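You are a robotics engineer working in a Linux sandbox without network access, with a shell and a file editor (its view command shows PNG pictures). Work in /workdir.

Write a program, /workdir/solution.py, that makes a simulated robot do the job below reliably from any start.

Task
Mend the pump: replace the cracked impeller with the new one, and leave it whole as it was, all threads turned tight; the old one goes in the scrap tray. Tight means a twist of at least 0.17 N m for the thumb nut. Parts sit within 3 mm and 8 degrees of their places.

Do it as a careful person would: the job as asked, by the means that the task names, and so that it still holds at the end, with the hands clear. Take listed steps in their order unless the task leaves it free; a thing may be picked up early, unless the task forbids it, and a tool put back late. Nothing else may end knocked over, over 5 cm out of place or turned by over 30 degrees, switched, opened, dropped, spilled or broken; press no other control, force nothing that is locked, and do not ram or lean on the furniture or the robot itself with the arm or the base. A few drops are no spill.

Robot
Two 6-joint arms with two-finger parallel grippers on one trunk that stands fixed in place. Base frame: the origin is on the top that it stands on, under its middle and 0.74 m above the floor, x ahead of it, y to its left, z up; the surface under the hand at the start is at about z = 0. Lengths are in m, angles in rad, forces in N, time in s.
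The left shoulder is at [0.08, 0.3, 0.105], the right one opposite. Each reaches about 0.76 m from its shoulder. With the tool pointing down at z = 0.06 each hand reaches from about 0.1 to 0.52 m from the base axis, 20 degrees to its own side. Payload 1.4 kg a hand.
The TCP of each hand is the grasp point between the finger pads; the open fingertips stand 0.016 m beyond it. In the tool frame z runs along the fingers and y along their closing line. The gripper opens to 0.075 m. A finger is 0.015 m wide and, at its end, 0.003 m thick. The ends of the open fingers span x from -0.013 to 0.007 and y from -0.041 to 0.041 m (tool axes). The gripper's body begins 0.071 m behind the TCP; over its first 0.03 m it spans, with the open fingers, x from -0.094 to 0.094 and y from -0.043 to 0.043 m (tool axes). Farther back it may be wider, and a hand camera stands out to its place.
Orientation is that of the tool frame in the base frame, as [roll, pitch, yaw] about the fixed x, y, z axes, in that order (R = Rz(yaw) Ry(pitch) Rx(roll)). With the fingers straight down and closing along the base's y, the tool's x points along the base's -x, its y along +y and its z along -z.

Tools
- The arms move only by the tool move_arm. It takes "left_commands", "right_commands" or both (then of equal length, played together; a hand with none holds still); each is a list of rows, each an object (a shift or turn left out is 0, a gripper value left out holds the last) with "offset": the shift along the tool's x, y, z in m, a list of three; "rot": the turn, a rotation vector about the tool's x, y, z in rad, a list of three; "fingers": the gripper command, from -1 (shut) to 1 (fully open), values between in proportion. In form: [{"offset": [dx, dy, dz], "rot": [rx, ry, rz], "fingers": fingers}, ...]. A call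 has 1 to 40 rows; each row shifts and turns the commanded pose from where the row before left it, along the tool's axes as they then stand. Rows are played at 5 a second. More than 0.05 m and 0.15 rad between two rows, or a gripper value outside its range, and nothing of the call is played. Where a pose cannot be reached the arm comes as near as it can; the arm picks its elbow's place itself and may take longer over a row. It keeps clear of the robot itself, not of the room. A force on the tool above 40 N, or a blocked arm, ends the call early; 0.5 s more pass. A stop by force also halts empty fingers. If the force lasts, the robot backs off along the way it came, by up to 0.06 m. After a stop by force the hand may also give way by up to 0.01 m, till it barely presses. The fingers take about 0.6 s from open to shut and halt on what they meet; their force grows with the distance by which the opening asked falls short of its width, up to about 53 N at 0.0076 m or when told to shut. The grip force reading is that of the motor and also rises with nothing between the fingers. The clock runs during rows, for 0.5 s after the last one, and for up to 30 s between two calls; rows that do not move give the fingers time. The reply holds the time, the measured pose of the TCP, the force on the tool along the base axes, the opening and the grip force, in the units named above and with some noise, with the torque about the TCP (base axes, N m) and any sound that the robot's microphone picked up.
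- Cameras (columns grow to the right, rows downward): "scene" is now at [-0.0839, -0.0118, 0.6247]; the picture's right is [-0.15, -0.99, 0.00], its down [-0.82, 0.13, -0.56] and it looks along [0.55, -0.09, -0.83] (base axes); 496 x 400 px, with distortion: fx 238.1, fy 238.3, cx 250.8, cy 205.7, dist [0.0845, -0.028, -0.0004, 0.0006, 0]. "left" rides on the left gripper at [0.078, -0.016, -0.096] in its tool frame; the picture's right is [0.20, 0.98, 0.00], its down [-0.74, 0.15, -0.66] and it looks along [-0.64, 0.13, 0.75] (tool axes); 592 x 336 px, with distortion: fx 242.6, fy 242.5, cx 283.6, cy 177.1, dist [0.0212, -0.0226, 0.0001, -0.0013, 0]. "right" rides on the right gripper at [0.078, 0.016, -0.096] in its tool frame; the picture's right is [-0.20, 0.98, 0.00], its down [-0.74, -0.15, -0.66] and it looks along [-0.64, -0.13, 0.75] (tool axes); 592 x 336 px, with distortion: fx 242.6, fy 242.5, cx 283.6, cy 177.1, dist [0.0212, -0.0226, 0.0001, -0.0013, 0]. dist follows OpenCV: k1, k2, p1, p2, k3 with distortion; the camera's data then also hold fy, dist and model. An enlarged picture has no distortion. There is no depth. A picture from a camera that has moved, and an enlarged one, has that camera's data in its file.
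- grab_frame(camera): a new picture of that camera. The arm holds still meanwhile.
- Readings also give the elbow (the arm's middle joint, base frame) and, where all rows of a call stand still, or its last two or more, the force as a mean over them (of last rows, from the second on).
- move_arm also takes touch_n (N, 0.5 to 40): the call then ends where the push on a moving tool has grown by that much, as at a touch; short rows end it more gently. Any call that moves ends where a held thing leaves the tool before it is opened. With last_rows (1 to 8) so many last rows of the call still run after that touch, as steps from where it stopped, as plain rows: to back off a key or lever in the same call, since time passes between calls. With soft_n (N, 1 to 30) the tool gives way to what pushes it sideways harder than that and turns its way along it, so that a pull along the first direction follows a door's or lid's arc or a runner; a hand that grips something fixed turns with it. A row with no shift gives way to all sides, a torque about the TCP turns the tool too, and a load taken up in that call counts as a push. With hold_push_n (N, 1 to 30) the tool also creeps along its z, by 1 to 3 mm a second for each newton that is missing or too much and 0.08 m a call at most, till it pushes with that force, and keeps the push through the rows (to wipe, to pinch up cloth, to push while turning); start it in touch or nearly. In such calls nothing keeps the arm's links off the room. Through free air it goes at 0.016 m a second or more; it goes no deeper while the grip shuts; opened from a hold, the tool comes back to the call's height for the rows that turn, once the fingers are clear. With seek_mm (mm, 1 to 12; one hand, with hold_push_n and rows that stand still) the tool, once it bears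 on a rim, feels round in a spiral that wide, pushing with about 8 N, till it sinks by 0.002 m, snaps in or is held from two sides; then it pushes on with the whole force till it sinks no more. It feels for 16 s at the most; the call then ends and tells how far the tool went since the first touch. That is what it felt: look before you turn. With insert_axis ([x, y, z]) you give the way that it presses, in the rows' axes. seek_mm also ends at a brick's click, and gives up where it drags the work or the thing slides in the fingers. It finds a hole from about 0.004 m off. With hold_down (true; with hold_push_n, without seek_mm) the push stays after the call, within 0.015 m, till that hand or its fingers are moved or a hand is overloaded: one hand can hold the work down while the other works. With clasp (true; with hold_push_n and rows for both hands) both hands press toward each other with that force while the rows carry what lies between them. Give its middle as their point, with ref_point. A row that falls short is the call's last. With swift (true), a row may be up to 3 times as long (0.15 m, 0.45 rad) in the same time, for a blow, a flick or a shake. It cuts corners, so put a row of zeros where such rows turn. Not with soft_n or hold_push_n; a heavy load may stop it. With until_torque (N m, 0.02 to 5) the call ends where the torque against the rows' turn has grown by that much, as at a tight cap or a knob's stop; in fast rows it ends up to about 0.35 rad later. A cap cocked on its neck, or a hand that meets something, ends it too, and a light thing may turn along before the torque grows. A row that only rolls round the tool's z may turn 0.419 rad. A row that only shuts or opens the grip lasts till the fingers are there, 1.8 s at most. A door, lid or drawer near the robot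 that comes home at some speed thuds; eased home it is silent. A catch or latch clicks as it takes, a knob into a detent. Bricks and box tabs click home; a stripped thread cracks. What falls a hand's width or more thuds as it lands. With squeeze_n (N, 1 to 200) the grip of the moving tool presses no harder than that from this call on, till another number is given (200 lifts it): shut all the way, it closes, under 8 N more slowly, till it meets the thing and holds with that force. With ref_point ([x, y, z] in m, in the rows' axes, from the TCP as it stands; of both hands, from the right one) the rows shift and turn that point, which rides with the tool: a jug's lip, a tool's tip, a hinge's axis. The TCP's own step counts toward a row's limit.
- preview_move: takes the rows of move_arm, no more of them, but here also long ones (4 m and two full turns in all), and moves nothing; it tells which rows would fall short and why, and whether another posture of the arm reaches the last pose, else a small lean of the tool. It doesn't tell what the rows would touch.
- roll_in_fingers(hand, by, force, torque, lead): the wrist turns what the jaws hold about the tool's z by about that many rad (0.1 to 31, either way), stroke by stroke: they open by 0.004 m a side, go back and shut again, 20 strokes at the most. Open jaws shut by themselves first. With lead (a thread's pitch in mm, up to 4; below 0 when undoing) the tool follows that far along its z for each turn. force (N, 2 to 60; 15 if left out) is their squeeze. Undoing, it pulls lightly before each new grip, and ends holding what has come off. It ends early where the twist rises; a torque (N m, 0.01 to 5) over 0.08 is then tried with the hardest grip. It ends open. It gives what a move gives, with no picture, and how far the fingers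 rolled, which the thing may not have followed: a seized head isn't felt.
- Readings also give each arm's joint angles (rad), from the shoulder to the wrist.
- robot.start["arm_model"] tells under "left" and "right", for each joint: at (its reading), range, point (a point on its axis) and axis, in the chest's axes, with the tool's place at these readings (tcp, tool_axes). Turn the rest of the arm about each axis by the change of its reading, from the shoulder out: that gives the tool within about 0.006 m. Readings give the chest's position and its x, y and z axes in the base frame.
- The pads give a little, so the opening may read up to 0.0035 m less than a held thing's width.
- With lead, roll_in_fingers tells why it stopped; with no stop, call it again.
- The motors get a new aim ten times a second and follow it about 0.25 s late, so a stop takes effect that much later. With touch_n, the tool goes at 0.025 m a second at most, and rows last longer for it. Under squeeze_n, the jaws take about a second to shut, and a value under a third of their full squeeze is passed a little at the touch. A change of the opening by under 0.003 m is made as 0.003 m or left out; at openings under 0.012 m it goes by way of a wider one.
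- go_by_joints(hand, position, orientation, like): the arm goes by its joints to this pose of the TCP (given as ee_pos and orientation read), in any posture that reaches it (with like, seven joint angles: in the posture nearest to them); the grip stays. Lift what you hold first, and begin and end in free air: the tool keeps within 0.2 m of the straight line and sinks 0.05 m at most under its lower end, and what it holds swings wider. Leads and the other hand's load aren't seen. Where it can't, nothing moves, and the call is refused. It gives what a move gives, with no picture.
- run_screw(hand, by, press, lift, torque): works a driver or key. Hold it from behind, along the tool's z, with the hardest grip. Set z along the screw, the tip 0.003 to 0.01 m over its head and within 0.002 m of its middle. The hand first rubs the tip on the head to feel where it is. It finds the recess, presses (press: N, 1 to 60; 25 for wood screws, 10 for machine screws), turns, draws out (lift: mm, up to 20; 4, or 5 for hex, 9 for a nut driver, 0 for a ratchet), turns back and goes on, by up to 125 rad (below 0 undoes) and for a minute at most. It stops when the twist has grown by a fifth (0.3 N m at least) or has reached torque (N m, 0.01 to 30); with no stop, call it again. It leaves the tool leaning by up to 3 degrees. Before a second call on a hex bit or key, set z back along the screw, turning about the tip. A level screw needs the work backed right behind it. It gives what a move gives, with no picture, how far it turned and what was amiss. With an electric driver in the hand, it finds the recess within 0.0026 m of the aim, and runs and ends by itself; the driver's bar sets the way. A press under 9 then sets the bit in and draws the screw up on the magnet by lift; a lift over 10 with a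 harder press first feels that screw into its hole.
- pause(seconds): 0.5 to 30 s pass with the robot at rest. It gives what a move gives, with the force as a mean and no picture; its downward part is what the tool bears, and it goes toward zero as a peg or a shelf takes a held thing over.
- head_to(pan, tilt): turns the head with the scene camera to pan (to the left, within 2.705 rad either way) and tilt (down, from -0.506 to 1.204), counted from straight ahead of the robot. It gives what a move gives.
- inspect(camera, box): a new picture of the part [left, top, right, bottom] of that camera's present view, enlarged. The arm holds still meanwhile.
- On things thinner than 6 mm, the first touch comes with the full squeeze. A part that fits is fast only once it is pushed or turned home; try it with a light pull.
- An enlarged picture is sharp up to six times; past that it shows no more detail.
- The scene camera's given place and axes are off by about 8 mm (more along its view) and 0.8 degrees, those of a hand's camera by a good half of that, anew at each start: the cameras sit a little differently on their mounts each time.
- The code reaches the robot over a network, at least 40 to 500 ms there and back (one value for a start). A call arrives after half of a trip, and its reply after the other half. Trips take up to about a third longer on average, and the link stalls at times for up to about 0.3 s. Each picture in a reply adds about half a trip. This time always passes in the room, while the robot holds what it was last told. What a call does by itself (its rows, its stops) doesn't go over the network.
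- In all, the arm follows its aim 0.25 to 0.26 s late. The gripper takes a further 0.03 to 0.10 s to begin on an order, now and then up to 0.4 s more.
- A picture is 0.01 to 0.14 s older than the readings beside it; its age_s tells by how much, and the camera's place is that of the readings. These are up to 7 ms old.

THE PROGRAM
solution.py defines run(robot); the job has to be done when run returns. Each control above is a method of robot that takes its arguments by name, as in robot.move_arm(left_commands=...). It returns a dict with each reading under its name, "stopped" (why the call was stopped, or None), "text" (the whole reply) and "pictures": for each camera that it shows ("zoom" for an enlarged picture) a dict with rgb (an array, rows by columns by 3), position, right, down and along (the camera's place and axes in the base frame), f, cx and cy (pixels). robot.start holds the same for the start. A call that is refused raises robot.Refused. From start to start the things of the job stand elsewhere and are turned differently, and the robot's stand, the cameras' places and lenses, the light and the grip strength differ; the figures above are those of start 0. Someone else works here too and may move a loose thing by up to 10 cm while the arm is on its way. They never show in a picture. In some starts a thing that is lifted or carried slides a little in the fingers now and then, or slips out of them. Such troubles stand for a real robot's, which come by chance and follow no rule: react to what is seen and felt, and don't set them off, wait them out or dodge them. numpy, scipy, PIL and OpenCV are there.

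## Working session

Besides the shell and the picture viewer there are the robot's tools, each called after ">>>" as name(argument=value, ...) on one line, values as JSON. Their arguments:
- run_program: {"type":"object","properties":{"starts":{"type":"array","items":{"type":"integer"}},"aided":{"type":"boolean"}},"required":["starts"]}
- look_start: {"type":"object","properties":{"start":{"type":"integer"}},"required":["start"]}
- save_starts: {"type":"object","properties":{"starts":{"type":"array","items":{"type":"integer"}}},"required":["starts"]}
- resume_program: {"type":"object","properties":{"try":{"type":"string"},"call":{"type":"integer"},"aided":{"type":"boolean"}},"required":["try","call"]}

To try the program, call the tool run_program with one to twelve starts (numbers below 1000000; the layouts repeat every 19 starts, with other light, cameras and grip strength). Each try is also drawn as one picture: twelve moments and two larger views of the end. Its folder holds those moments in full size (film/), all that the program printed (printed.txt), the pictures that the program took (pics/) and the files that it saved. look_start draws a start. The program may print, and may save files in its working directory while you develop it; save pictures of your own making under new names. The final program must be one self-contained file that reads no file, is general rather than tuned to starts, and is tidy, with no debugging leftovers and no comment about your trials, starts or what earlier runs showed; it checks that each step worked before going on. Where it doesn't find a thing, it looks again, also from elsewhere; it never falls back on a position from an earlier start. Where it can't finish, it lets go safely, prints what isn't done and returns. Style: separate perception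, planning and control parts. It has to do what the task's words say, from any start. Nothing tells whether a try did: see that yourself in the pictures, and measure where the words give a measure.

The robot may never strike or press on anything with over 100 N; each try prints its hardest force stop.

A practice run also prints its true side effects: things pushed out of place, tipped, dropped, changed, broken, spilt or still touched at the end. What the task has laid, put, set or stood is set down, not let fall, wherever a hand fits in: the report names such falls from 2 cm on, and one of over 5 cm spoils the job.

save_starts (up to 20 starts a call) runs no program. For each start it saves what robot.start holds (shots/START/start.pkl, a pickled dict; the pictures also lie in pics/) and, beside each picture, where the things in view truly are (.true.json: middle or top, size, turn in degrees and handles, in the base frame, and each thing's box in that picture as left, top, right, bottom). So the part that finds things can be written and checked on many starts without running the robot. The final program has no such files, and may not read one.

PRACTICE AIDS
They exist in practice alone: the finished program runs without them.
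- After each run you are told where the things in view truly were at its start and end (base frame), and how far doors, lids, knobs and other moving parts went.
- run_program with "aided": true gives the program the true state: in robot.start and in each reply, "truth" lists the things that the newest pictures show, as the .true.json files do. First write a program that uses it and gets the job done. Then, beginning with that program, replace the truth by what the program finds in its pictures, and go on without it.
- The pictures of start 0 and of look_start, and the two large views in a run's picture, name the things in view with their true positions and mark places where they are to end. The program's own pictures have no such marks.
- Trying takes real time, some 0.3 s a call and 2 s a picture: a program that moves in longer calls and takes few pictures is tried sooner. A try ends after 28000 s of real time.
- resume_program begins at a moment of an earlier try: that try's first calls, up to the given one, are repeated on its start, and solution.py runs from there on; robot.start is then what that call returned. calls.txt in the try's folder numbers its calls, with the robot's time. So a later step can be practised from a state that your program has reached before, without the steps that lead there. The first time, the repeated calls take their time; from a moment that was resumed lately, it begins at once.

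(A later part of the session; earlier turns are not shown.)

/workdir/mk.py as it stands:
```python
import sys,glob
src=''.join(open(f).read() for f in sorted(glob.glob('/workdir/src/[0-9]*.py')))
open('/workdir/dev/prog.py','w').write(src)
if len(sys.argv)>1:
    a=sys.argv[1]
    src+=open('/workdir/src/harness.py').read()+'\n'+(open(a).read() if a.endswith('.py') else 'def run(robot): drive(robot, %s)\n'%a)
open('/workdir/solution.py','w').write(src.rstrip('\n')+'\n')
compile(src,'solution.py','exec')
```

```bash
cd /workdir && cat src/5_job.py src/harness.py
```

```text
# ======================================================================================
# The job
# ======================================================================================

PITCH = 0.001            # of the studs' thread, per turn
THREAD_START = 0.082     # height of a nut's foot where its thread takes
TIGHT, TWIST = 0.17, 0.4  # N m: what is asked for, and what the arm aims at


class Part:
    """A loose part: its size, how to hold it and where it is."""

    def __init__(self, name, shape, radius, height, hold_at, width, squeeze, period=None, soft=False):
        self.name, self.shape, self.radius, self.height = name, shape, radius, height
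        self.hold_at, self.width, self.squeeze, self.period, self.soft = hold_at, width, squeeze, period, soft
        self.least_width, self.open_width = width * (0.3 if soft else 0.75), width + 0.02
        self.pose = self.grip = None
        self.fitted = True

    def bounds(self, margin=0.0):
        return drum(self.radius + margin, -margin / 2, self.height + margin / 2)

    def grasp_point(self):
        return apply(self.pose, self.hold_at * UP)


class Job:
    def __init__(self, robot):
        self.robot = robot
        self.arms = [Arm(robot, side) for side in ("left", "right")]
        self.nuts = [Part(f"thumb nut {k + 1}", nut_shape(EITHER), 0.0115, 0.016, 0.0245, 0.023, 30) for k in range(3)]
        self.cover = Part("cover", cover_shape() + holes_shape(), 0.05, 0.025, 0.0235, 0.026, 40, 2 * np.pi / 3)
        self.old = Part("cracked impeller", stem_shape(), 0.0275, 0.039, 0.042, 0.016, 45)
        self.new = Part("new impeller", stem_shape() + vanes_shape(), 0.0275, 0.039, 0.042, 0.016, 30, np.pi / 3, soft=True)
        self.new.fitted = False
        self.parts = self.nuts + [self.cover, self.old, self.new]
        self.pump = self.tray = self.leaflet = None
        self.sighted, self.away = set(), set()

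    # ---- what is where

    def on_pump(self, offset=(0, 0, 0), z=0.0, yaw=0.0):
        return self.pump @ placed(*offset[:2], z, yaw)

    def pump_shape(self, leave_out=None):
        """The pump as it stands now; a part that is being worked on only hides what is behind it."""
        shape = board_shape()
        if not self.cover.fitted:
            inside = self.old.fitted or self.new.fitted
            shape += flange_shape() + Shape(posts=[(0, 0, FLANGE, 0.089, 0.0085)] * inside)
            return sum((stud_shape(FLANGE).mapped(shift=stud) for stud in STUDS), shape)
        shape += cover_shape().mapped(shift=FLANGE * UP)
        for nut, stud in zip(self.nuts, STUDS):
            if not nut.fitted:
                shape += stud_shape(COVER_TOP).mapped(shift=stud)
                continue
            standing = nut_shape(-YELLOW).mapped(shift=stud + nut.pose[2, 3] * UP)
            shape += Shape(posts=standing.posts) if nut is leave_out else standing
        return shape

    def blocks(self, arm, leave_out=(), pump=True):
        """What an arm has to keep clear of."""
        other = next(each for each in self.arms if each is not arm)
        found = [self.leaflet, Block.standing(np.eye(4), 1.0, radius=0.05),
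                 Block(other.pose @ pose((0, 0, -0.13)), (0.1, 0.055, 0.15))]
        found += [Block.standing(placed(*each.chain.foot[:2]), 0.15, radius=0.07) for each in self.arms]
        if "tray" not in leave_out:
            found.append(Block.standing(self.tray, TRAY_TOP, TRAY_HALF))
        if pump:
            found += [Block.standing(self.pump, BOARD_TOP + 0.002, BOARD_HALF), Block.standing(self.pump, 0.062, (0.014, 0.087)),
                      Block.standing(self.pump, 0.089, radius=0.05)]
        for part in self.parts:
            if part not in leave_out and part is not arm.holds and part.pose is not None and (pump or not part.fitted):
                tall = part is self.cover
                found.append(Block.standing(levelled(part.pose), 0.004 if tall else part.height, radius=part.radius))
                found += [Block.standing(levelled(part.pose), part.height, radius=0.015)] * tall
        return found

    def load_points(self, arm):
        points = hand_points(arm.opening)
        return np.vstack([points, apply(arm.holds.grip, arm.holds.bounds())]) if arm.holds else points

    # ---- moving about

    def travel(self, arm, goal, opening=None, leave_out=()):
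        """Takes an arm to a tool pose over everything in between; the other arm makes way first."""
        for other in self.arms:
            if other is not arm and other.side in self.away:
                self.go_home(other)
        self.away.add(arm.side)
        points = self.load_points(arm) if opening is None else np.vstack([hand_points(arm.opening), hand_points(opening)])
        for _ in range(3):
            legs = route(arm.chain, arm.q, goal, points, self.blocks(arm, leave_out))
            if arm.glide(*legs[:1]) if False else arm.glide(*legs, opening=opening):
                return
        raise Trouble(f"the {arm.side} arm is blocked")

    def go_home(self, arm):
        self.away.discard(arm.side)
        arm.glide(*route(arm.chain, arm.q, arm.home, self.load_points(arm), self.blocks(arm)))

    def resting_place(self, arm, part):
        """A free place on the table, near the pump and in easy reach."""
        spots = np.array(list(itertools.product(np.arange(0.12, 0.45, 0.015), np.arange(-0.33, 0.34, 0.015), [0.002])))
        blocks = self.blocks(arm, [part])
        room = np.min([block.distance(spots) for block in blocks], axis=0) - part.radius
        reach = np.linalg.norm((spots - arm.chain.foot)[:, :2], axis=1)
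        offset = spots - self.pump[:3, 3]
        costs = (np.linalg.norm(offset, axis=1) + 0.3 * offset[:, 0].clip(0) + 2 * (0.045 - room).clip(0) + 20 * (0.02 - room).clip(0)
                 + 3 * (0.2 - reach).clip(0) + 3 * (reach - 0.38).clip(0))
        choices = []
        for k in np.argsort(costs)[:12]:
            spot = spots[k] * (1, 1, 0)
            _, cost = best_grasp(arm.chain, spot + part.hold_at * UP, 0.04, hand_points(part.open_width), blocks)
            choices.append((costs[k] + 0.05 * cost, tuple(spot)))
        return np.array(min(choices)[1])

    # ---- looking from the hand

    def sight_pump(self, arm, leave_out=None, span=0.006):
        """Calibrates an arm on the pump where it stands; gives the picture with its camera put right."""
        for span in (span, 0.02, 0.04):
            margin = 0.006 + span
            view = arm.look(apply(self.pump, np.vstack([ring(0.055 + margin, 0.06), ring(0.04 + margin, 0.1)])))
            clear = arm.past_fingers(view)
            if arm.holds:
                clear = clear.covering([apply(arm.pose @ arm.holds.grip, arm.holds.bounds(0.001))])
            fit = locate(clear, self.pump_shape(leave_out), self.pump, span, depth=0.6 * span * (span > 0.01))
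            if fit.support > 0.5:
                arm.correct(self.pump @ inverse(fit.pose) @ arm.pose)
                view.pose = arm.pose @ arm.mount
                return view
        raise Trouble("the pump was not recognised from the hand")

    def meet_pump(self, arm):
        """An arm's first look at the pump, from a safe distance."""
        if arm.side in self.sighted:
            return
        if not arm.find_camera():
            raise Trouble(f"the fingers were not recognised in the {arm.side} camera")
        centre = self.pump[:3, 3]
        spot = centre + 0.04 * unit((arm.chain.foot - centre) * (1, 1, 0)) + 0.145 * UP
        self.travel(arm, best_grasp(arm.chain, spot, 0, hand_points(WIDEST), self.blocks(arm))[0])
        self.sight_pump(arm, span=0.035)
        self.sight_pump(arm)
        self.sighted.add(arm.side)

    def regard_grip(self, arm, view=None):
        """Measures how the held part sits in the fingers."""
        part = arm.holds
        view = view or arm.look(apply(arm.pose @ part.grip, part.bounds(0.012)))
        squash = (part.grip[1, :3], (arm.opening + 0.0011) / part.width) if part.soft else None
        spread = (0.003, 0.003, 0.003, 0.03, 0.03, 0.1 if part.period else 1e-3)
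        fit = locate(arm.past_fingers(view), part.shape, arm.pose @ part.grip, 0.003, spread=spread, squash=squash)
        if fit.support > 0.4:
            part.grip = inverse(arm.pose) @ fit.pose
        return fit.support > 0.4

    # ---- picking and placing

    def close_on(self, arm, part):
        """Shuts the fingers on a part; tells whether they met it."""
        arm.shut(part.squeeze)
        if not part.least_width < arm.opening < part.width + 0.003:
            return False
        if part.period is None:
            part.pose = pose(part.pose[:3, 3], levelled(part.pose)[:3, :3] @ turn(UP * (tool_yaw(arm.pose) - heading(part.pose[:3, 0]))))
        arm.holds, part.grip = part, inverse(arm.pose) @ part.pose
        part.grip[1, 3] = 0
        return True

    def come_down_on(self, arm, part, goal, opening):
        """Lowers the open fingers round a part that stands right under them."""
        above = raised(goal, part.height - part.hold_at + 0.016 + 0.004)
        if np.linalg.norm(gap(arm.pose, above)[:3]) > 0.004:
            arm.move(above, opening=opening)
        arm.settle(arm.chain, above, (0.0015, 0.0015, 0.005, 0.02, 0.02, 0.05), tries=4)
        arm.move(goal, 0.006)
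        arm.settle(arm.chain, goal, (0.002, 0.002, 0.0018, 0.02, 0.02, 0.05), tries=3)
        return abs(arm.pose[2, 3] - goal[2, 3]) < 0.004

    def take_from_pump(self, arm, part, roll, opening, lift):
        """Grips a part that sits in the pump; the tool is to rise by lift afterwards."""
        goal = arm.chain.tool_at(part.grasp_point(), roll)
        self.travel(arm, raised(goal, part.height - part.hold_at + 0.026), opening)
        for _ in range(3):
            self.sight_pump(arm)
            if self.come_down_on(arm, part, goal, opening) and self.close_on(arm, part):
                return
            arm.let_go(opening)
            arm.move(raised(goal, 0.018))
        raise Trouble(f"the {part.name} could not be gripped")

    def pick_up(self, arm, part, extra=lambda T: 0.0):
        """Finds a part that stands loose, grips it and lifts it a little."""
        for _ in range(5):
            points, blocks = hand_points(part.open_width), self.blocks(arm, [part])
            goal, _ = best_grasp(arm.chain, part.grasp_point(), 0.04, points, blocks, extra)
            self.travel(arm, raised(goal, 0.04), part.open_width)
            for span in (0.02, 0.005):
                view = arm.past_fingers(arm.look(apply(part.pose, part.bounds(span + 0.008))))
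                yaws = np.arange(-0.5, 0.5, 0.125 / part.period) * part.period if part.period and span > 0.01 else (0,)
                fit = locate(view, part.shape, part.pose, span, 0.004, yaws, (0.02, 0.02, 0.003, 0.01, 0.01, 0.3 if part.period else 1e-3))
                if fit.support < 0.45:
                    break
                part.pose = fit.pose
                goal = pointing_down(part.grasp_point(), tool_yaw(goal))
                if span > 0.01:
                    goal, _ = best_grasp(arm.chain, part.grasp_point(), 0.04, points, blocks, extra)
                    self.travel(arm, raised(goal, part.height - part.hold_at + 0.024), leave_out=[part])
            else:
                if self.come_down_on(arm, part, goal, part.open_width) and self.close_on(arm, part):
                    arm.move(raised(arm.pose, 0.015))
                    return
                arm.let_go(part.open_width)
                arm.move(raised(goal, 0.04))
                continue
            self.search(part)
        raise Trouble(f"the {part.name} could not be picked up")

    def set_down(self, arm, spot, leave_out=()):
        """Stands the held part on a spot, feeling for the surface, and rises from it."""
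        part = arm.holds
        blocks = self.blocks(arm, leave_out)
        tool, _ = best_grasp(arm.chain, spot + part.hold_at * UP, 0.04, hand_points(part.open_width), blocks)
        goal = pose(spot, levelled(tool @ part.grip)[:3, :3])
        self.travel(arm, raised(goal, 0.02) @ inverse(part.grip), leave_out=leave_out)
        self.regard_grip(arm)
        chain = arm.chain.carrying(part.grip)
        arm.move(raised(goal, 0.004) @ inverse(part.grip), 0.006)
        arm.slide(chain, raised(goal, -0.012), most_force=2)
        part.pose = levelled(arm.pose @ part.grip)
        arm.let_go(part.open_width)
        arm.move(raised(arm.pose, part.height - part.hold_at + 0.028), 0.012)

    def mate(self, arm, contact, sink):
        """Brings the held part over the pose where it meets the pump and lets it sink in that far."""
        part = arm.holds
        hover = 0.004
        self.travel(arm, raised(contact, 0.012) @ inverse(part.grip))
        for aside in [(0, 0), (0, 0)] + [0.0012 * spot[:2] for spot in ring(1, 0, 6)]:
            aim = pose((*aside, 0)) @ contact
            for looks in range(5):
                self.regard_grip(arm, self.sight_pump(arm))
                chain = arm.chain.carrying(part.grip)
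                q = chain.solve(aim, arm.q)
                q[SHOULDER] += hover / chain.pose_and_jacobian(q)[1][2, SHOULDER]
                above = chain.pose(q)
                miss = gap(chain.pose(arm.q), above)
                if np.hypot(*miss[:2]) < 0.0007 and abs(miss[2]) < 0.003 and np.abs(miss[3:]).max() < 0.02:
                    break
                if np.linalg.norm(miss[:3]) > 0.005:
                    arm.move(above @ inverse(part.grip), 0.004)
                arm.settle(chain, above, (0.0004, 0.0004, 0.002, 0.015, 0.015, 0.008 if part is self.cover else 0.05))
            arm.dip(chain, chain.pose(arm.q)[2, 3] - contact[2, 3] + sink, force=1.0)
            if chain.pose(arm.q)[2, 3] < contact[2, 3] - 0.6 * sink:
                return chain, levelled(pose(np.r_[contact[:2, 3], 0], chain.pose(arm.q)[:3, :3]))
            arm.move(raised(aim, 0.007) @ inverse(part.grip), 0.004)
        raise Trouble(f"the {part.name} would not go in")

    # ---- the thumb nuts

    def nut_rolls(self, arm, nut, stud):
        position = self.on_pump(stud, COVER_TOP + nut.hold_at)[:3, 3]
        low, high = stroke_range(arm.chain, position, 0.008, hand_points(NUT_OPENING), self.blocks(arm, pump=False))
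        if high - low < 0.5:
            raise Trouble(f"there is no room to turn the {nut.name}")
        return low, high

    def wind(self, arm, nut, roll, push=0.0):
        """Turns a gripped nut until the tool has this roll, following its thread."""
        start = arm.chain.roll_of(arm.pose)
        rise = (roll - start) * PITCH / (2 * np.pi)
        centre = np.r_[nut.pose[:2, 3], arm.pose[2, 3]]
        poses = arm.chain.sweep(arm.chain.tool_at(centre, start), arm.chain.tool_at(centre + (rise - push) * UP, roll), turn_pace=0.38)
        arm.play(arm.led(arm.chain.follow(poses, arm.q)), rest=0)
        return wrap(arm.chain.roll_of(arm.pose) - roll) + roll - start

    def swing_back(self, arm, nut, roll, trim):
        """Opens the fingers and turns them back round a nut; trim learns what the swing misses by."""
        arm.holds = None
        goal = arm.chain.tool_at(nut.grasp_point(), roll)
        start = arm.chain.tool_at(nut.grasp_point(), arm.chain.roll_of(arm.pose))
        poses = arm.chain.sweep(start, pose(trim) @ goal, turn_pace=0.38)
        arm.play([arm.q, NUT_OPENING] + arm.led(arm.chain.follow(poses, arm.q)), rest=0)
        trim[:] = np.clip(trim + 0.5 * gap(arm.pose, goal)[:3], -0.003, 0.003)
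        return goal

    def gauge_nut(self, arm, nut, stud):
        """Measures how high a nut stands on its stud."""
        view = arm.past_fingers(self.sight_pump(arm, nut))
        fit = locate(view, nut_shape(-YELLOW), self.on_pump(stud, nut.pose[2, 3]), 0.003, spread=(0.0002, 0.0002, 0.004, 0.003, 0.003, 1e-3))
        if fit.support > 0.4:
            nut.pose = self.on_pump(stud, fit.pose[2, 3])

    def regrip(self, arm, nut, stud, roll, trim, look):
        self.swing_back(arm, nut, roll, trim)
        for _ in range(3):
            if look:
                self.gauge_nut(arm, nut, stud)
            arm.settle(arm.chain, arm.chain.tool_at(nut.grasp_point(), roll), (0.0025, 0.0025, 0.002, 0.025, 0.025, 0.1), tries=3)
            if self.close_on(arm, nut):
                return
            arm.let_go(NUT_OPENING)
            look = True
        raise Trouble(f"the {nut.name} could not be gripped")

    def unscrew(self, nut, stud):
        arm = self.worker
        low, high = self.nut_rolls(arm, nut, stud)
        self.take_from_pump(arm, nut, low, NUT_OPENING, 0)
        self.wind(arm, nut, low + 0.2)
        trim, turned = np.zeros(3), 0.2
        for strokes in itertools.count():
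            angle = self.wind(arm, nut, high)
            turned += angle
            nut.pose = raised(nut.pose, angle * PITCH / (2 * np.pi))
            if nut.pose[2, 3] > THREAD_START - 0.0004:
                height = arm.pose[2, 3]
                upright = arm.chain.tool_at(np.r_[arm.pose[:2, 3], height], high)
                arm.move(raised(upright, 0.007))
                if arm.pose[2, 3] > height + 0.0015:
                    arm.slide(arm.chain, raised(upright, 0.011), most_force=7)
                    if arm.pose[2, 3] > height + 0.007:
                        break
                    arm.move(upright)
            if turned > 14 * 2 * np.pi:
                raise Trouble(f"the {nut.name} does not come off")
            self.regrip(arm, nut, stud, low, trim, look=strokes % 4 == 0)
        nut.fitted = False
        self.set_down(arm, self.resting_place(arm, nut))

    def screw_on(self, nut, stud):
        arm = self.worker
        low, high = self.nut_rolls(arm, nut, stud)
        self.pick_up(arm, nut)
        contact = self.on_pump(stud, STUD_TIP)
        contact = placed(*contact[:3, 3], tool_yaw(arm.chain.tool_at(contact[:3, 3], high)))
        chain, axis = self.mate(arm, contact, 0.005)
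        arm.slide(chain, raised(axis, THREAD_START - 0.003), most_force=2)
        nut.fitted, nut.pose = True, self.on_pump(stud, chain.pose(arm.q)[2, 3])
        trim = np.zeros(3)
        for strokes in range(40):
            angle = self.wind(arm, nut, low, push=0.002 * (nut.pose[2, 3] > THREAD_START - 0.0015))
            nut.pose = raised(nut.pose, angle * PITCH / (2 * np.pi))
            self.regrip(arm, nut, stud, high, trim, look=True)
            if nut.pose[2, 3] < COVER_TOP + 0.001:
                break

    # ---- the cover and the impellers

    def free_roll(self, arm, part, lift):
        tool, _ = best_grasp(arm.chain, part.grasp_point() + lift * UP, 0.012, hand_points(part.open_width), self.blocks(arm, pump=False))
        return arm.chain.roll_of(tool)

    def draw_out(self, arm, part, lift, most_force):
        self.meet_pump(arm)
        self.take_from_pump(arm, part, self.free_roll(arm, part, lift), part.open_width, lift)
        chain = arm.chain.carrying(part.grip)
        if not arm.slide(chain, raised(part.pose, lift), most_force):
            raise Trouble(f"the {part.name} is stuck")
        part.fitted = False

    def take_off_cover(self):
        self.draw_out(self.worker, self.cover, 0.02, 20)
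        self.set_down(self.worker, self.resting_place(self.worker, self.cover))

    def scrap_old(self):
        arm = self.arm_for(self.old.grasp_point() + 0.03 * UP, self.tray[:3, 3] + 0.06 * UP)
        self.draw_out(arm, self.old, 0.028, 33)
        self.set_down(arm, self.tray[:3, 3] + TRAY_FLOOR * UP, ["tray"])

    def entry_cost(self, arm, part, T, height):
        """The cost of the best pose in which a part gripped by tool pose T can meet the pump, and that pose."""
        grip = inverse(T) @ levelled(part.pose) if arm.holds is None else part.grip
        points, blocks, choices = hand_points(part.open_width), self.blocks(arm, pump=False), []
        for yaw in np.arange(0, 2 * np.pi - 0.01, part.period):
            contact = self.on_pump(z=height, yaw=yaw + self.vane_angle * (part is self.new))
            tool = contact @ inverse(grip)
            if abs(arm.chain.roll_of(tool)) < MOST_ROLL - 0.1:
                choices.append((grasp_cost(arm.chain, raised(tool, 0.005), 0.01, points, blocks), contact))
        return min(choices + [(1e3, None)], key=lambda choice: choice[0])

    def put_in(self, arm, part, height, seat, most_force):
        self.meet_pump(arm)
        self.pick_up(arm, part, lambda T: self.entry_cost(arm, part, T, height)[0])
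        chain, axis = self.mate(arm, self.entry_cost(arm, part, arm.pose, height)[1], 0.005)
        arm.slide(chain, raised(axis, seat + 0.002), most_force)
        arm.slide(chain, raised(axis, seat - 0.004), 5)
        part.fitted, part.pose = True, raised(axis, chain.pose(arm.q)[2, 3])
        arm.let_go(part.open_width)
        arm.move(raised(arm.pose, 0.025), 0.012)

    def fit_new(self):
        arm = self.arm_for(self.new.grasp_point() + 0.02 * UP, self.on_pump(z=0.12)[:3, 3])
        self.put_in(arm, self.new, SHAFT_TIP - 0.002, SEAT, 30)

    def put_on_cover(self):
        self.put_in(self.worker, self.cover, STUD_TIP, FLANGE, 12)

    def arm_for(self, *positions):
        def cost(arm):
            blocks = [self.leaflet]
            return sum(best_grasp(arm.chain, position, 0.01, hand_points(0.04), blocks)[1]
                       + np.linalg.norm(position - arm.chain.foot) for position in positions)
        return min(self.arms, key=cost)

    def begin(self):
        self.survey()
        self.worker = min(self.arms, key=lambda arm: np.linalg.norm(arm.chain.foot - self.pump[:3, 3]))
        self.cover.pose, self.old.pose = self.on_pump(z=FLANGE), self.on_pump(z=SEAT)
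        for nut, stud in zip(self.nuts, STUDS):
            nut.pose = self.on_pump(stud, COVER_TOP)
        self.vane_angle = np.pi / 6
        self.meet_pump(self.worker)

    def steps(self):
        nuts = list(zip(self.nuts, STUDS))
        return ([("find the parts", self.begin)]
                + [(f"take off {nut.name}", self.unscrew, nut, stud) for nut, stud in nuts]
                + [("take off the cover", self.take_off_cover), ("scrap the cracked impeller", self.scrap_old),
                   ("fit the new impeller", self.fit_new), ("put the cover on", self.put_on_cover)]
                + [(f"screw on {nut.name}", self.screw_on, nut, stud) for nut, stud in nuts])


NUT_OPENING = 0.034


# ---------------------------------------------------------------- development harness
import pickle, traceback, time, sys
np.set_printoptions(precision=4, suppress=True, linewidth=200)
PICS = []
def log(*a):
    with open('log.txt', 'a') as f: print(*a, file=f)
def mm(v): return '[' + ' '.join('%.1f' % (1000 * x) for x in v) + ']'
def dg(v): return '[' + ' '.join('%.1f' % np.degrees(x) for x in v) + ']'
class Counted:
    def __init__(s, robot, n=0): s.robot, s.n, s.start, s.Refused, s.last = robot, n, robot.start, robot.Refused, robot.start
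    def __getattr__(s, k):
        if k.startswith('__'): raise AttributeError(k)
        def f(**kw):
            s.n += 1
            r = getattr(s.robot, k)(**kw)
            if 'time_s' in r and 'left_ee_pos' in r: s.last = r
            if r.get('truth'): s.truth = r['truth']
            extra = [l for l in r['text'].split('\n') if not l.startswith(('left_', 'right_', 'chest', 'head', 'time_s', 'left joints', 'right joints'))]
            if k in ('move_arm', 'go_by_joints') and (r.get('stopped') or extra): log('!!', s.n, k, r.get('stopped'), *extra)
            return r
        return f
def caller(depth=2):
    names = []; f = sys._getframe(depth)
    while f and len(names) < 3:
        if f.f_code.co_name not in ('wrapper', 'glide', 'run', '<lambda>', 'drive'): names.append(f.f_code.co_name)
        f = f.f_back
    return '<'.join(names)
_play = Arm.play
def play(s, *a, **k):
    try: return _play(s, *a, **k)
    finally:
        T = s.pose; r = s.robot.last; P = T @ s.holds.grip if s.holds else None
        log(s.robot.n, '%.0f' % r['time_s'], s.side[0], caller(), mm(T[:3, 3]), dg(T[:2, 2]), 'roll %.2f' % s.chain.roll_of(T), 'lag', (s.lag * 1000).round().astype(int),
            'f', r[s.side + '_wrist_force'], 'mz', r[s.side + '_wrist_torque'][2], 'w', s.opening, *(['part', mm(P[:3, 3])] if s.holds else []))
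Arm.play = play
_locate = locate
def locate(view, shape, guess, *a, **k):
    t = time.time(); fit = _locate(view, shape, guess, *a, **k); d = gap(guess, fit.pose)
    log('   fit', len(PICS), caller(), '%.2f' % fit.support, fit.count, 'at', mm(fit.pose[:3, 3]), 'by', mm(d[:3]), dg(d[3:]), '%.1fs' % (time.time() - t))
    v = copy.copy(view); v.channels = None; v.rgb = cv2.imencode('.png', view.rgb)[1]; v.covered = cv2.imencode('.png', view.covered)[1]
    PICS.append(dict(view=v.__dict__, edges=shape.edges.tobytes(), posts=shape.posts, solids=shape.solids, guess=guess, a=a, k=k, fit=fit.pose, support=fit.support, tag=caller()))
    return fit
_correct = Arm.correct
def correct(s, T):
    d = gap(s.pose, T); _correct(s, T)
    log('   corrected', mm(d[:3]), dg(d[3:]), 'bias', dg(s.errors[:6]), mm(s.errors[6:8]), dg(s.errors[8:]))
Arm.correct = correct
def true_survey(s):
    tr = {t['name']: t for t in s.robot.start['truth']}
    at = lambda n, dy=0: placed(*tr[n]['centre'][:2], 0, np.radians(tr[n]['yaw'] + dy))
    s.pump, s.tray, s.new.pose = at('pump cover', 90), at('scrap tray'), at('new impeller')
    s.leaflet = Block(at('pump leaflet', 90) @ pose((-.096, 0, 0), turn([0, np.radians(27), 0])) @ pose((.05, 0, .15)), (.05, .21, .15))
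def true_search(s, part):
    s.robot.grab_frame(camera='scene')
    ts = [t for t in s.robot.truth if t['name'].replace('pump ', '') in part.name and 'centre' in t]
    t = min(ts, key=lambda t: np.linalg.norm(t['centre'] - part.pose[:3, 3])); log('TRUE SEARCH', t)
    part.pose = placed(*t['centre'][:2], 0, np.radians(t['yaw']))
if not hasattr(Job, 'survey'): Job.survey = true_survey
if not hasattr(Job, 'search'): Job.search = true_search
CLASSES = {c.__name__: c for c in (Job, Arm, Part, Chain, Block, Shape, View)}
class Saver(pickle.Pickler):
    def persistent_id(s, o):
        if isinstance(o, Counted): return 'robot'
        if isinstance(o, type) and o.__name__ in CLASSES: return o.__name__
class Loader(pickle.Unpickler):
    def persistent_load(s, k): return s.robot if k == 'robot' else CLASSES[k]
def checkpoint(job, k):
    Saver(open('ck_%s.pkl' % k, 'wb')).dump((job, job.robot.n, job.robot.start.get('arm_model')))
    log('CHECKPOINT', k, 'call', job.robot.n)
def restore(robot, path):
    l = Loader(open('/workdir/runs/' + path, 'rb')); l.robot = Counted(robot)
    job, l.robot.n, _ = l.load()
    return job
def drive(robot, ck=None, first=0, last=99, then=None):
    job = restore(robot, ck) if ck else Job(Counted(robot))
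    try:
        for k, (name, step, *args) in list(enumerate(job.steps()))[first:last + 1]:
            log('=== STEP', k, name); step(*args); checkpoint(job, k)
        if then: then(job)
    except Exception:
        log(traceback.format_exc()); print(traceback.format_exc()[-400:])
    finally:
        pickle.dump(PICS, open('fits.pkl', 'wb'))
```

```bash
cd /workdir && python mk.py "last=8" && ls runs
```

```text
002_start17
003_start17
004_start0
005_start0
006_start0
007_start0
007_start1
007_start2
008_start0
009_start0
010_start0
011_start0
012_start0
013_start0
014_start0
015_start0
```

>>> run_program(starts=[0], aided=true)

```text
start 0: the program ran to its end; ended at 842 s after 601 calls; force stops 0; side effects: ip nut0 is still touched; picture: runs/016_start0/film.png
truly, at the start (base frame, m): new impeller middle [0.19, 0.096, 0.019], turned 63.0 degrees; pump cover middle [0.33, -0.048, 0.085], turned -90.0 degrees; thumb nut middle [0.371, -0.048, 0.084], turned -90.0 degrees; thumb nut middle [0.309, -0.012, 0.084], turned -90.0 degrees; thumb nut middle [0.31, -0.084, 0.084], turned -90.0 degrees; scrap top [0.282, -0.261, 0.004], turned -67.0 degrees; scrap tray middle [0.282, -0.261, 0.014], turned -67.0 degrees; pump leaflet middle [0.601, -0.173, 0.133], turned -90.0 degrees
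truly, at the end (base frame, m): pump cover middle [0.331, -0.048, 0.087], turned 30.0 degrees; thumb nut middle [0.371, -0.048, 0.088], turned -112.0 degrees; thumb nut middle [0.209, -0.121, 0.008], turned 19.0 degrees; thumb nut middle [0.206, 0.014, 0.008], turned 9.0 degrees; cracked impeller middle [0.284, -0.258, 0.023], turned -46.0 degrees; scrap top [0.282, -0.261, 0.004], turned -67.0 degrees; scrap tray middle [0.282, -0.261, 0.014], turned -67.0 degrees; pump leaflet middle [0.601, -0.173, 0.133], turned -90.0 degrees
```

```bash
cd /workdir && grep -n "STEP\|CHECK\|!!\|Trace" runs/016_start0/log.txt | head -60; wc runs/016_start0/log.txt; sed -n 1,70p runs/016_start0/log.txt | cut -c1-200
```

```text
1:=== STEP 0 find the parts
8:CHECKPOINT 0 call 5
9:=== STEP 1 take off thumb nut 1
139:CHECKPOINT 1 call 119
140:=== STEP 2 take off thumb nut 2
199:CHECKPOINT 2 call 170
200:=== STEP 3 take off thumb nut 3
264:CHECKPOINT 3 call 226
265:=== STEP 4 take off the cover
289:CHECKPOINT 4 call 248
290:=== STEP 5 scrap the cracked impeller
318:CHECKPOINT 5 call 274
319:=== STEP 6 fit the new impeller
459:CHECKPOINT 6 call 393
460:=== STEP 7 put the cover on
552:CHECKPOINT 7 call 474
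553:=== STEP 8 screw on thumb nut 1
733:CHECKPOINT 8 call 601
   733  18716 100796 runs/016_start0/log.txt
=== STEP 0 find the parts
   fit 0 find_camera<meet_pump<begin 0.91 151 at [406.7 -297.8 118.5] by [10.6 -2.6 -6.1] [0.2 -0.1 0.0] 0.4s
3 4 r travel<meet_pump<begin [298.5 -77.1 143.8] [-0.1 -0.0] roll 0.01 lag [  4  21 -28  13   9  -1] f [-2.5, -2.2, -1.8] mz -0.01 w 0.075
   fit 1 sight_pump<meet_pump<begin 0.72 345 at [324.7 -54.3 -0.0] by [-5.3 -6.3 -0.0] [-0.1 2.0 -1.3] 0.6s
   corrected [0.7 5.5 -1.0] [0.1 -2.0 1.3] bias [0.9 0.0 -0.1 -1.4 1.3 -0.3] [-2.9 0.0] [0.0]
   fit 2 sight_pump<meet_pump<begin 0.77 336 at [330.0 -47.7 -0.3] by [0.0 0.3 -0.3] [0.1 0.0 0.0] 0.0s
   corrected [-0.1 -0.1 0.3] [-0.1 -0.0 -0.0] bias [0.9 0.0 -0.1 -1.4 1.4 -0.3] [-3.0 0.1] [0.0]
CHECKPOINT 0 call 5
=== STEP 1 take off thumb nut 1
6 8 r travel<take_from_pump<unscrew [371.5 -47.8 116.6] [-0.1 0.3] roll -2.06 lag [ -2 -11   1   2   1   3] f [3.3, 2.0, 0.8] mz 0.02 w 0.0342
   fit 3 sight_pump<take_from_pump<unscrew 0.68 343 at [333.1 -45.1 -0.8] by [3.1 2.9 -0.8] [0.0 0.1 -0.2] 0.0s
   corrected [-3.2 -2.7 0.8] [-0.0 -0.1 0.2] bias [-0.1 -0.0 -0.1 -1.3 1.4 -1.8] [-7.8 7.3] [-0.4]
8 10 r move<come_down_on<take_from_pump [370.9 -47.1 111.6] [0.3 0.1] roll -2.03 lag [ 1 14  0  4  4  0] f [-1.4, 0.1, 1.1] mz 0.03 w 0.0342
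9 11 r move<come_down_on<take_from_pump [371.6 -48.2 100.3] [0.1 0.2] roll -2.03 lag [-1  9  4  0  1 -1] f [0.4, -0.2, 0.7] mz -0.01 w 0.0342
10 12 r shut<close_on<take_from_pump [369.7 -48.7 100.6] [-0.3 -0.0] roll -2.03 lag [-1  0  1 -9  1  1] f [-0.8, 0.4, -0.3] mz 0.03 w 0.0216
11 13 r wind<unscrew<<module> [369.9 -49.3 100.5] [-0.3 -0.2] roll -1.86 lag [ -4  13 -12   1   3 -19] f [-1.7, -1.2, 0.0] mz -0.05 w 0.0216 part [369.6 -49.0 75.9]
12 15 r wind<unscrew<<module> [369.6 -48.6 101.3] [-0.2 -0.1] roll -0.59 lag [  5  13 -10   1   0 -12] f [-4.3, -2.9, -0.5] mz -0.02 w 0.0216 part [369.0 -48.7 76.7]
13 17 r swing_back<regrip<unscrew [372.9 -47.9 98.8] [-0.0 -0.0] roll -2.05 lag [  7 -18  11  -2   1   9] f [3.6, 1.8, 0.3] mz 0.03 w 0.0336
   fit 4 sight_pump<gauge_nut<regrip 0.69 265 at [329.2 -46.3 0.4] by [-0.8 1.7 0.4] [0.1 -0.2 0.2] 0.0s
   corrected [1.0 -1.8 -0.5] [-0.1 0.2 -0.2] bias [-0.4 0.0 -0.2 -1.3 1.4 -2.1] [-9.2 8.4] [-0.5]
   fit 5 gauge_nut<regrip<unscrew 0.47 54 at [370.9 -48.0 75.8] by [-0.1 0.0 -0.4] [-0.0 -0.0 -0.0] 0.0s
15 18 r settle<regrip<unscrew [370.3 -47.2 98.6] [-0.3 -0.3] roll -2.04 lag [  2 -10  -7  10  -1  -9] f [0.5, 0.2, -0.3] mz -0.04 w 0.0336
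16 20 r shut<close_on<regrip [369.6 -47.7 98.3] [-0.6 -0.2] roll -2.04 lag [ 1  0 -1 -3  3 -1] f [-0.7, -0.3, 0.8] mz -0.02 w 0.0216
17 22 r wind<unscrew<<module> [368.4 -50.4 98.9] [-0.6 -0.4] roll -0.59 lag [  7  12 -12  -6   3  -9] f [-5.6, -4.7, 0.8] mz -0.05 w 0.0216 part [368.7 -50.5 76.4]
18 24 r swing_back<regrip<unscrew [370.9 -48.7 99.5] [-0.1 0.0] roll -2.04 lag [  8 -14   4   0   1  15] f [4.3, 1.7, 1.3] mz 0.01 w 0.0336
19 25 r shut<close_on<regrip [370.2 -50.0 98.9] [-0.4 -0.3] roll -2.04 lag [ 1 -2  2 -7 -1  2] f [-1.5, -1.5, 0.5] mz 0.02 w 0.0219
20 27 r wind<unscrew<<module> [370.4 -50.7 99.8] [-0.2 -0.3] roll -0.59 lag [  9  14 -12   0  -3 -11] f [-4.0, -3.3, 0.4] mz -0.04 w 0.0219 part [368.4 -50.9 76.8]
21 29 r swing_back<regrip<unscrew [370.3 -47.5 100.6] [-0.1 0.0] roll -2.05 lag [  5 -13   5  -2  -2   9] f [5.2, 2.3, 2.1] mz 0.04 w 0.0339
22 30 r shut<close_on<regrip [370.2 -49.1 99.2] [-0.5 -0.2] roll -2.05 lag [ 4 -3 -1 -4  1  0] f [-1.4, -1.3, 0.0] mz 0.0 w 0.0219
23 32 r wind<unscrew<<module> [368.9 -50.9 99.9] [-0.4 -0.2] roll -0.59 lag [  9  19 -22   4   5  -9] f [-4.6, -2.1, -1.0] mz -0.03 w 0.0219 part [367.8 -51.0 76.9]
24 34 r swing_back<regrip<unscrew [371.0 -48.0 100.5] [0.1 0.0] roll -2.05 lag [  6 -11   0   4   2  12] f [4.1, 2.5, 1.8] mz 0.02 w 0.0339
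25 35 r shut<close_on<regrip [369.5 -48.2 99.5] [-0.3 -0.2] roll -2.05 lag [-2 -2 -1 -5 -1 -4] f [0.2, -1.1, 0.1] mz 0.03 w 0.0216
26 37 r wind<unscrew<<module> [368.9 -50.3 100.4] [-0.5 -0.3] roll -0.59 lag [  7  13 -11  -5  -2 -12] f [-2.2, -1.2, 1.3] mz -0.07 w 0.0216 part [368.7 -50.4 77.4]
27 39 r swing_back<regrip<unscrew [372.0 -47.9 101.6] [-0.3 -0.1] roll -2.05 lag [  7 -21  18 -10   0  11] f [-0.4, -0.1, -0.2] mz 0.03 w 0.0336
   fit 6 sight_pump<gauge_nut<regrip 0.70 263 at [329.8 -47.9 -0.2] by [-0.2 0.1 -0.2] [0.0 0.1 -0.0] 0.0s
   corrected [0.1 -0.0 0.3] [-0.0 -0.1 0.0] bias [-0.5 0.1 -0.3 -1.2 1.4 -2.2] [-9.7 8.7] [-0.5]
   fit 7 gauge_nut<regrip<unscrew 0.52 59 at [371.0 -48.0 76.8] by [0.0 0.0 0.1] [-0.0 0.0 -0.0] 0.0s
29 40 r settle<regrip<unscrew [370.5 -49.4 101.6] [-0.5 -0.3] roll -2.03 lag [ 2  6 -7  5 -7 -8] f [-0.8, -1.5, -0.7] mz 0.01 w 0.0336
30 42 r shut<close_on<regrip [370.1 -49.8 101.5] [-0.6 -0.3] roll -2.03 lag [ 1  0 -1 -1  1  1] f [-1.7, 0.1, 0.4] mz 0.02 w 0.0216
31 43 r wind<unscrew<<module> [370.0 -50.5 102.4] [-0.0 -0.3] roll -0.59 lag [  8  19 -19   5  -2 -15] f [-1.8, -2.1, -0.8] mz -0.02 w 0.0216 part [368.3 -50.7 77.7]
32 45 r swing_back<regrip<unscrew [371.5 -47.3 101.2] [-0.1 0.1] roll -2.05 lag [  6 -18  10  -1  -4  10] f [0.9, -0.1, 0.3] mz 0.01 w 0.0336
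33 47 r shut<close_on<regrip [370.1 -49.1 100.5] [-0.6 -0.1] roll -2.05 lag [ 3 -1 -2 -8  2  1] f [0.7, 0.3, 0.5] mz -0.03 w 0.0219
34 48 r wind<unscrew<<module> [369.4 -50.5 101.2] [-0.3 -0.5] roll -0.59 lag [  7  14 -13  -2   3 -10] f [-4.6, -2.0, 0.5] mz -0.02 w 0.0219 part [368.4 -50.7 77.8]
35 50 r swing_back<regrip<unscrew [370.6 -47.7 101.7] [-0.1 0.2] roll -2.05 lag [  6 -15   6   1  -3  12] f [4.2, 2.0, 1.0] mz 0.04 w 0.0339
36 52 r shut<close_on<regrip [369.4 -48.1 101.2] [-0.4 0.1] roll -2.05 lag [-1  0 -1 -4  0  0] f [-4.2, -1.7, 0.1] mz -0.02 w 0.0219
37 53 r wind<unscrew<<module> [369.8 -50.6 101.9] [-0.2 -0.6] roll -0.59 lag [  6  13 -12  -2   0 -12] f [-6.9, -4.3, -0.4] mz -0.09 w 0.0219 part [370.0 -50.8 77.9]
38 55 r swing_back<regrip<unscrew [371.0 -47.5 101.6] [-0.1 0.1] roll -2.05 lag [  5 -18  10  -1  -4  11] f [4.6, 2.2, 0.2] mz 0.01 w 0.0339
39 57 r shut<close_on<regrip [369.7 -49.0 99.6] [-0.5 -0.2] roll -2.05 lag [ 1  0 -8  0 -1 -1] f [-0.6, -0.8, 0.2] mz 0.0 w 0.0216
40 58 r wind<unscrew<<module> [369.9 -50.5 100.2] [-0.3 -0.4] roll -0.59 lag [  8  13 -11  -2   0 -11] f [-1.9, -0.9, -0.4] mz -0.06 w 0.0216 part [369.1 -50.7 78.2]
41 60 r swing_back<regrip<unscrew [371.4 -49.1 102.3] [-0.1 0.1] roll -2.04 lag [  8 -16   8   0  -4  16] f [3.2, 1.7, 0.5] mz 0.05 w 0.0336
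   fit 8 sight_pump<gauge_nut<regrip 0.69 262 at [329.8 -47.9 0.0] by [-0.2 0.1 0.0] [0.1 0.0 -0.1] 0.0s
   corrected [0.2 -0.0 -0.0] [-0.1 -0.0 0.1] bias [-0.6 0.1 -0.3 -1.2 1.5 -2.2] [-9.8 8.6] [-0.5]
   fit 9 gauge_nut<regrip<unscrew 0.47 61 at [371.0 -48.0 77.5] by [-0.0 0.0 -0.2] [-0.0 0.0 0.0] 0.0s
43 62 r shut<close_on<regrip [371.1 -50.8 101.8] [-0.5 -0.1] roll -2.04 lag [ 3  2 -3 -9  3  3] f [0.8, -0.4, 1.4] mz -0.04 w 0.0216
44 64 r wind<unscrew<<module> [370.9 -50.5 102.4] [-0.1 -0.5] roll -0.59 lag [ 8  9 -4 -4 -2 -9] f [-5.9, -3.6, -0.2] mz -0.01 w 0.0216 part [368.0 -50.9 78.2]
45 66 r swing_back<regrip<unscrew [370.7 -48.1 103.6] [-0.1 0.2] roll -2.04 lag [  8 -14  10  -4  -3  16] f [3.8, 1.6, 2.2] mz 0.03 w 0.0336
46 67 r shut<close_on<regrip [369.9 -49.1 102.3] [-0.4 0.0] roll -2.04 lag [ 1  0 -4 -1 -1 -1] f [-0.1, -0.4, 0.4] mz -0.01 w 0.0219
47 69 r wind<unscrew<<module> [370.2 -50.9 103.2] [0.1 -0.3] roll -0.59 lag [  8  20 -22   7   0 -11] f [-1.0, -0.2, -0.2] mz -0.07 w 0.0216 part [369.4 -51.1 78.7]
48 71 r swing_back<regrip<unscrew [371.6 -48.5 103.9] [-0.1 0.0] roll -2.05 lag [  9 -17  18 -10  -5  12] f [3.5, 1.8, 1.4] mz 0.01 w 0.0336
49 72 r shut<close_on<regrip [370.5 -49.6 103.8] [-0.4 -0.2] roll -2.05 lag [ 0  0  1 -7 -1 -4] f [2.1, 0.7, -0.3] mz -0.06 w 0.0219
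50 73 r wind<unscrew<<module> [370.4 -50.7 104.2] [-0.3 -0.6] roll -0.59 lag [  8   8  -5  -6  -4 -14] f [-5.8, -3.8, -0.2] mz -0.06 w 0.0219 part [368.7 -51.0 78.4]
51 75 r swing_back<regrip<unscrew [371.8 -48.5 103.5] [-0.1 0.1] roll -2.05 lag [ 10 -16  16  -9  -5  10] f [4.7, 2.5, 0.6] mz 0.06 w 0.0339
52 77 r shut<close_on<regrip [370.3 -50.0 102.9] [-0.5 -0.2] roll -2.05 lag [ 1 -1 -1 -8 -1 -1] f [-0.9, -1.6, 0.2] mz 0.0 w 0.0219
53 78 r wind<unscrew<<module> [370.8 -50.8 103.4] [-0.2 -0.3] roll -0.59 lag [  9  14 -12   1  -2 -12] f [-4.0, -3.8, -0.4] mz -0.06 w 0.0219 part [368.8 -51.1 78.8]
54 80 r swing_back<regrip<unscrew [370.7 -48.0 101.0] [-0.0 -0.1] roll -2.05 lag [  7 -15   6   0  -7  10] f [0.3, -0.1, 0.6] mz 0.04 w 0.0339
   fit 10 sight_pump<gauge_nut<regrip 0.69 257 at [330.4 -48.2 0.1] by [0.4 -0.2 0.1] [-0.1 -0.1 0.1] 0.0s
   corrected [-0.2 -0.1 -0.1] [0.1 0.1 -0.1] bias [-0.6 0.1 -0.3 -1.1 1.4 -2.3] [-9.9 8.6] [-0.5]
   fit 11 gauge_nut<regrip<unscrew 0.59 64 at [371.0 -48.0 78.5] by [-0.0 -0.0 0.0] [0.0 -0.0 0.0] 0.0s
56 82 r settle<regrip<unscrew [371.0 -49.2 101.3] [-0.2 0.0] roll -2.05 lag [  3 -11  -5   7   1   2] f [2.2, 0.3, -0.1] mz 0.04 w 0.0339
57 84 r shut<close_on<regrip [370.7 -50.2 100.9] [-0.4 0.0] roll -2.05 lag [ 2  0 -1 -2  2  1] f [0.5, 1.6, -0.8] mz -0.03 w 0.0216
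```

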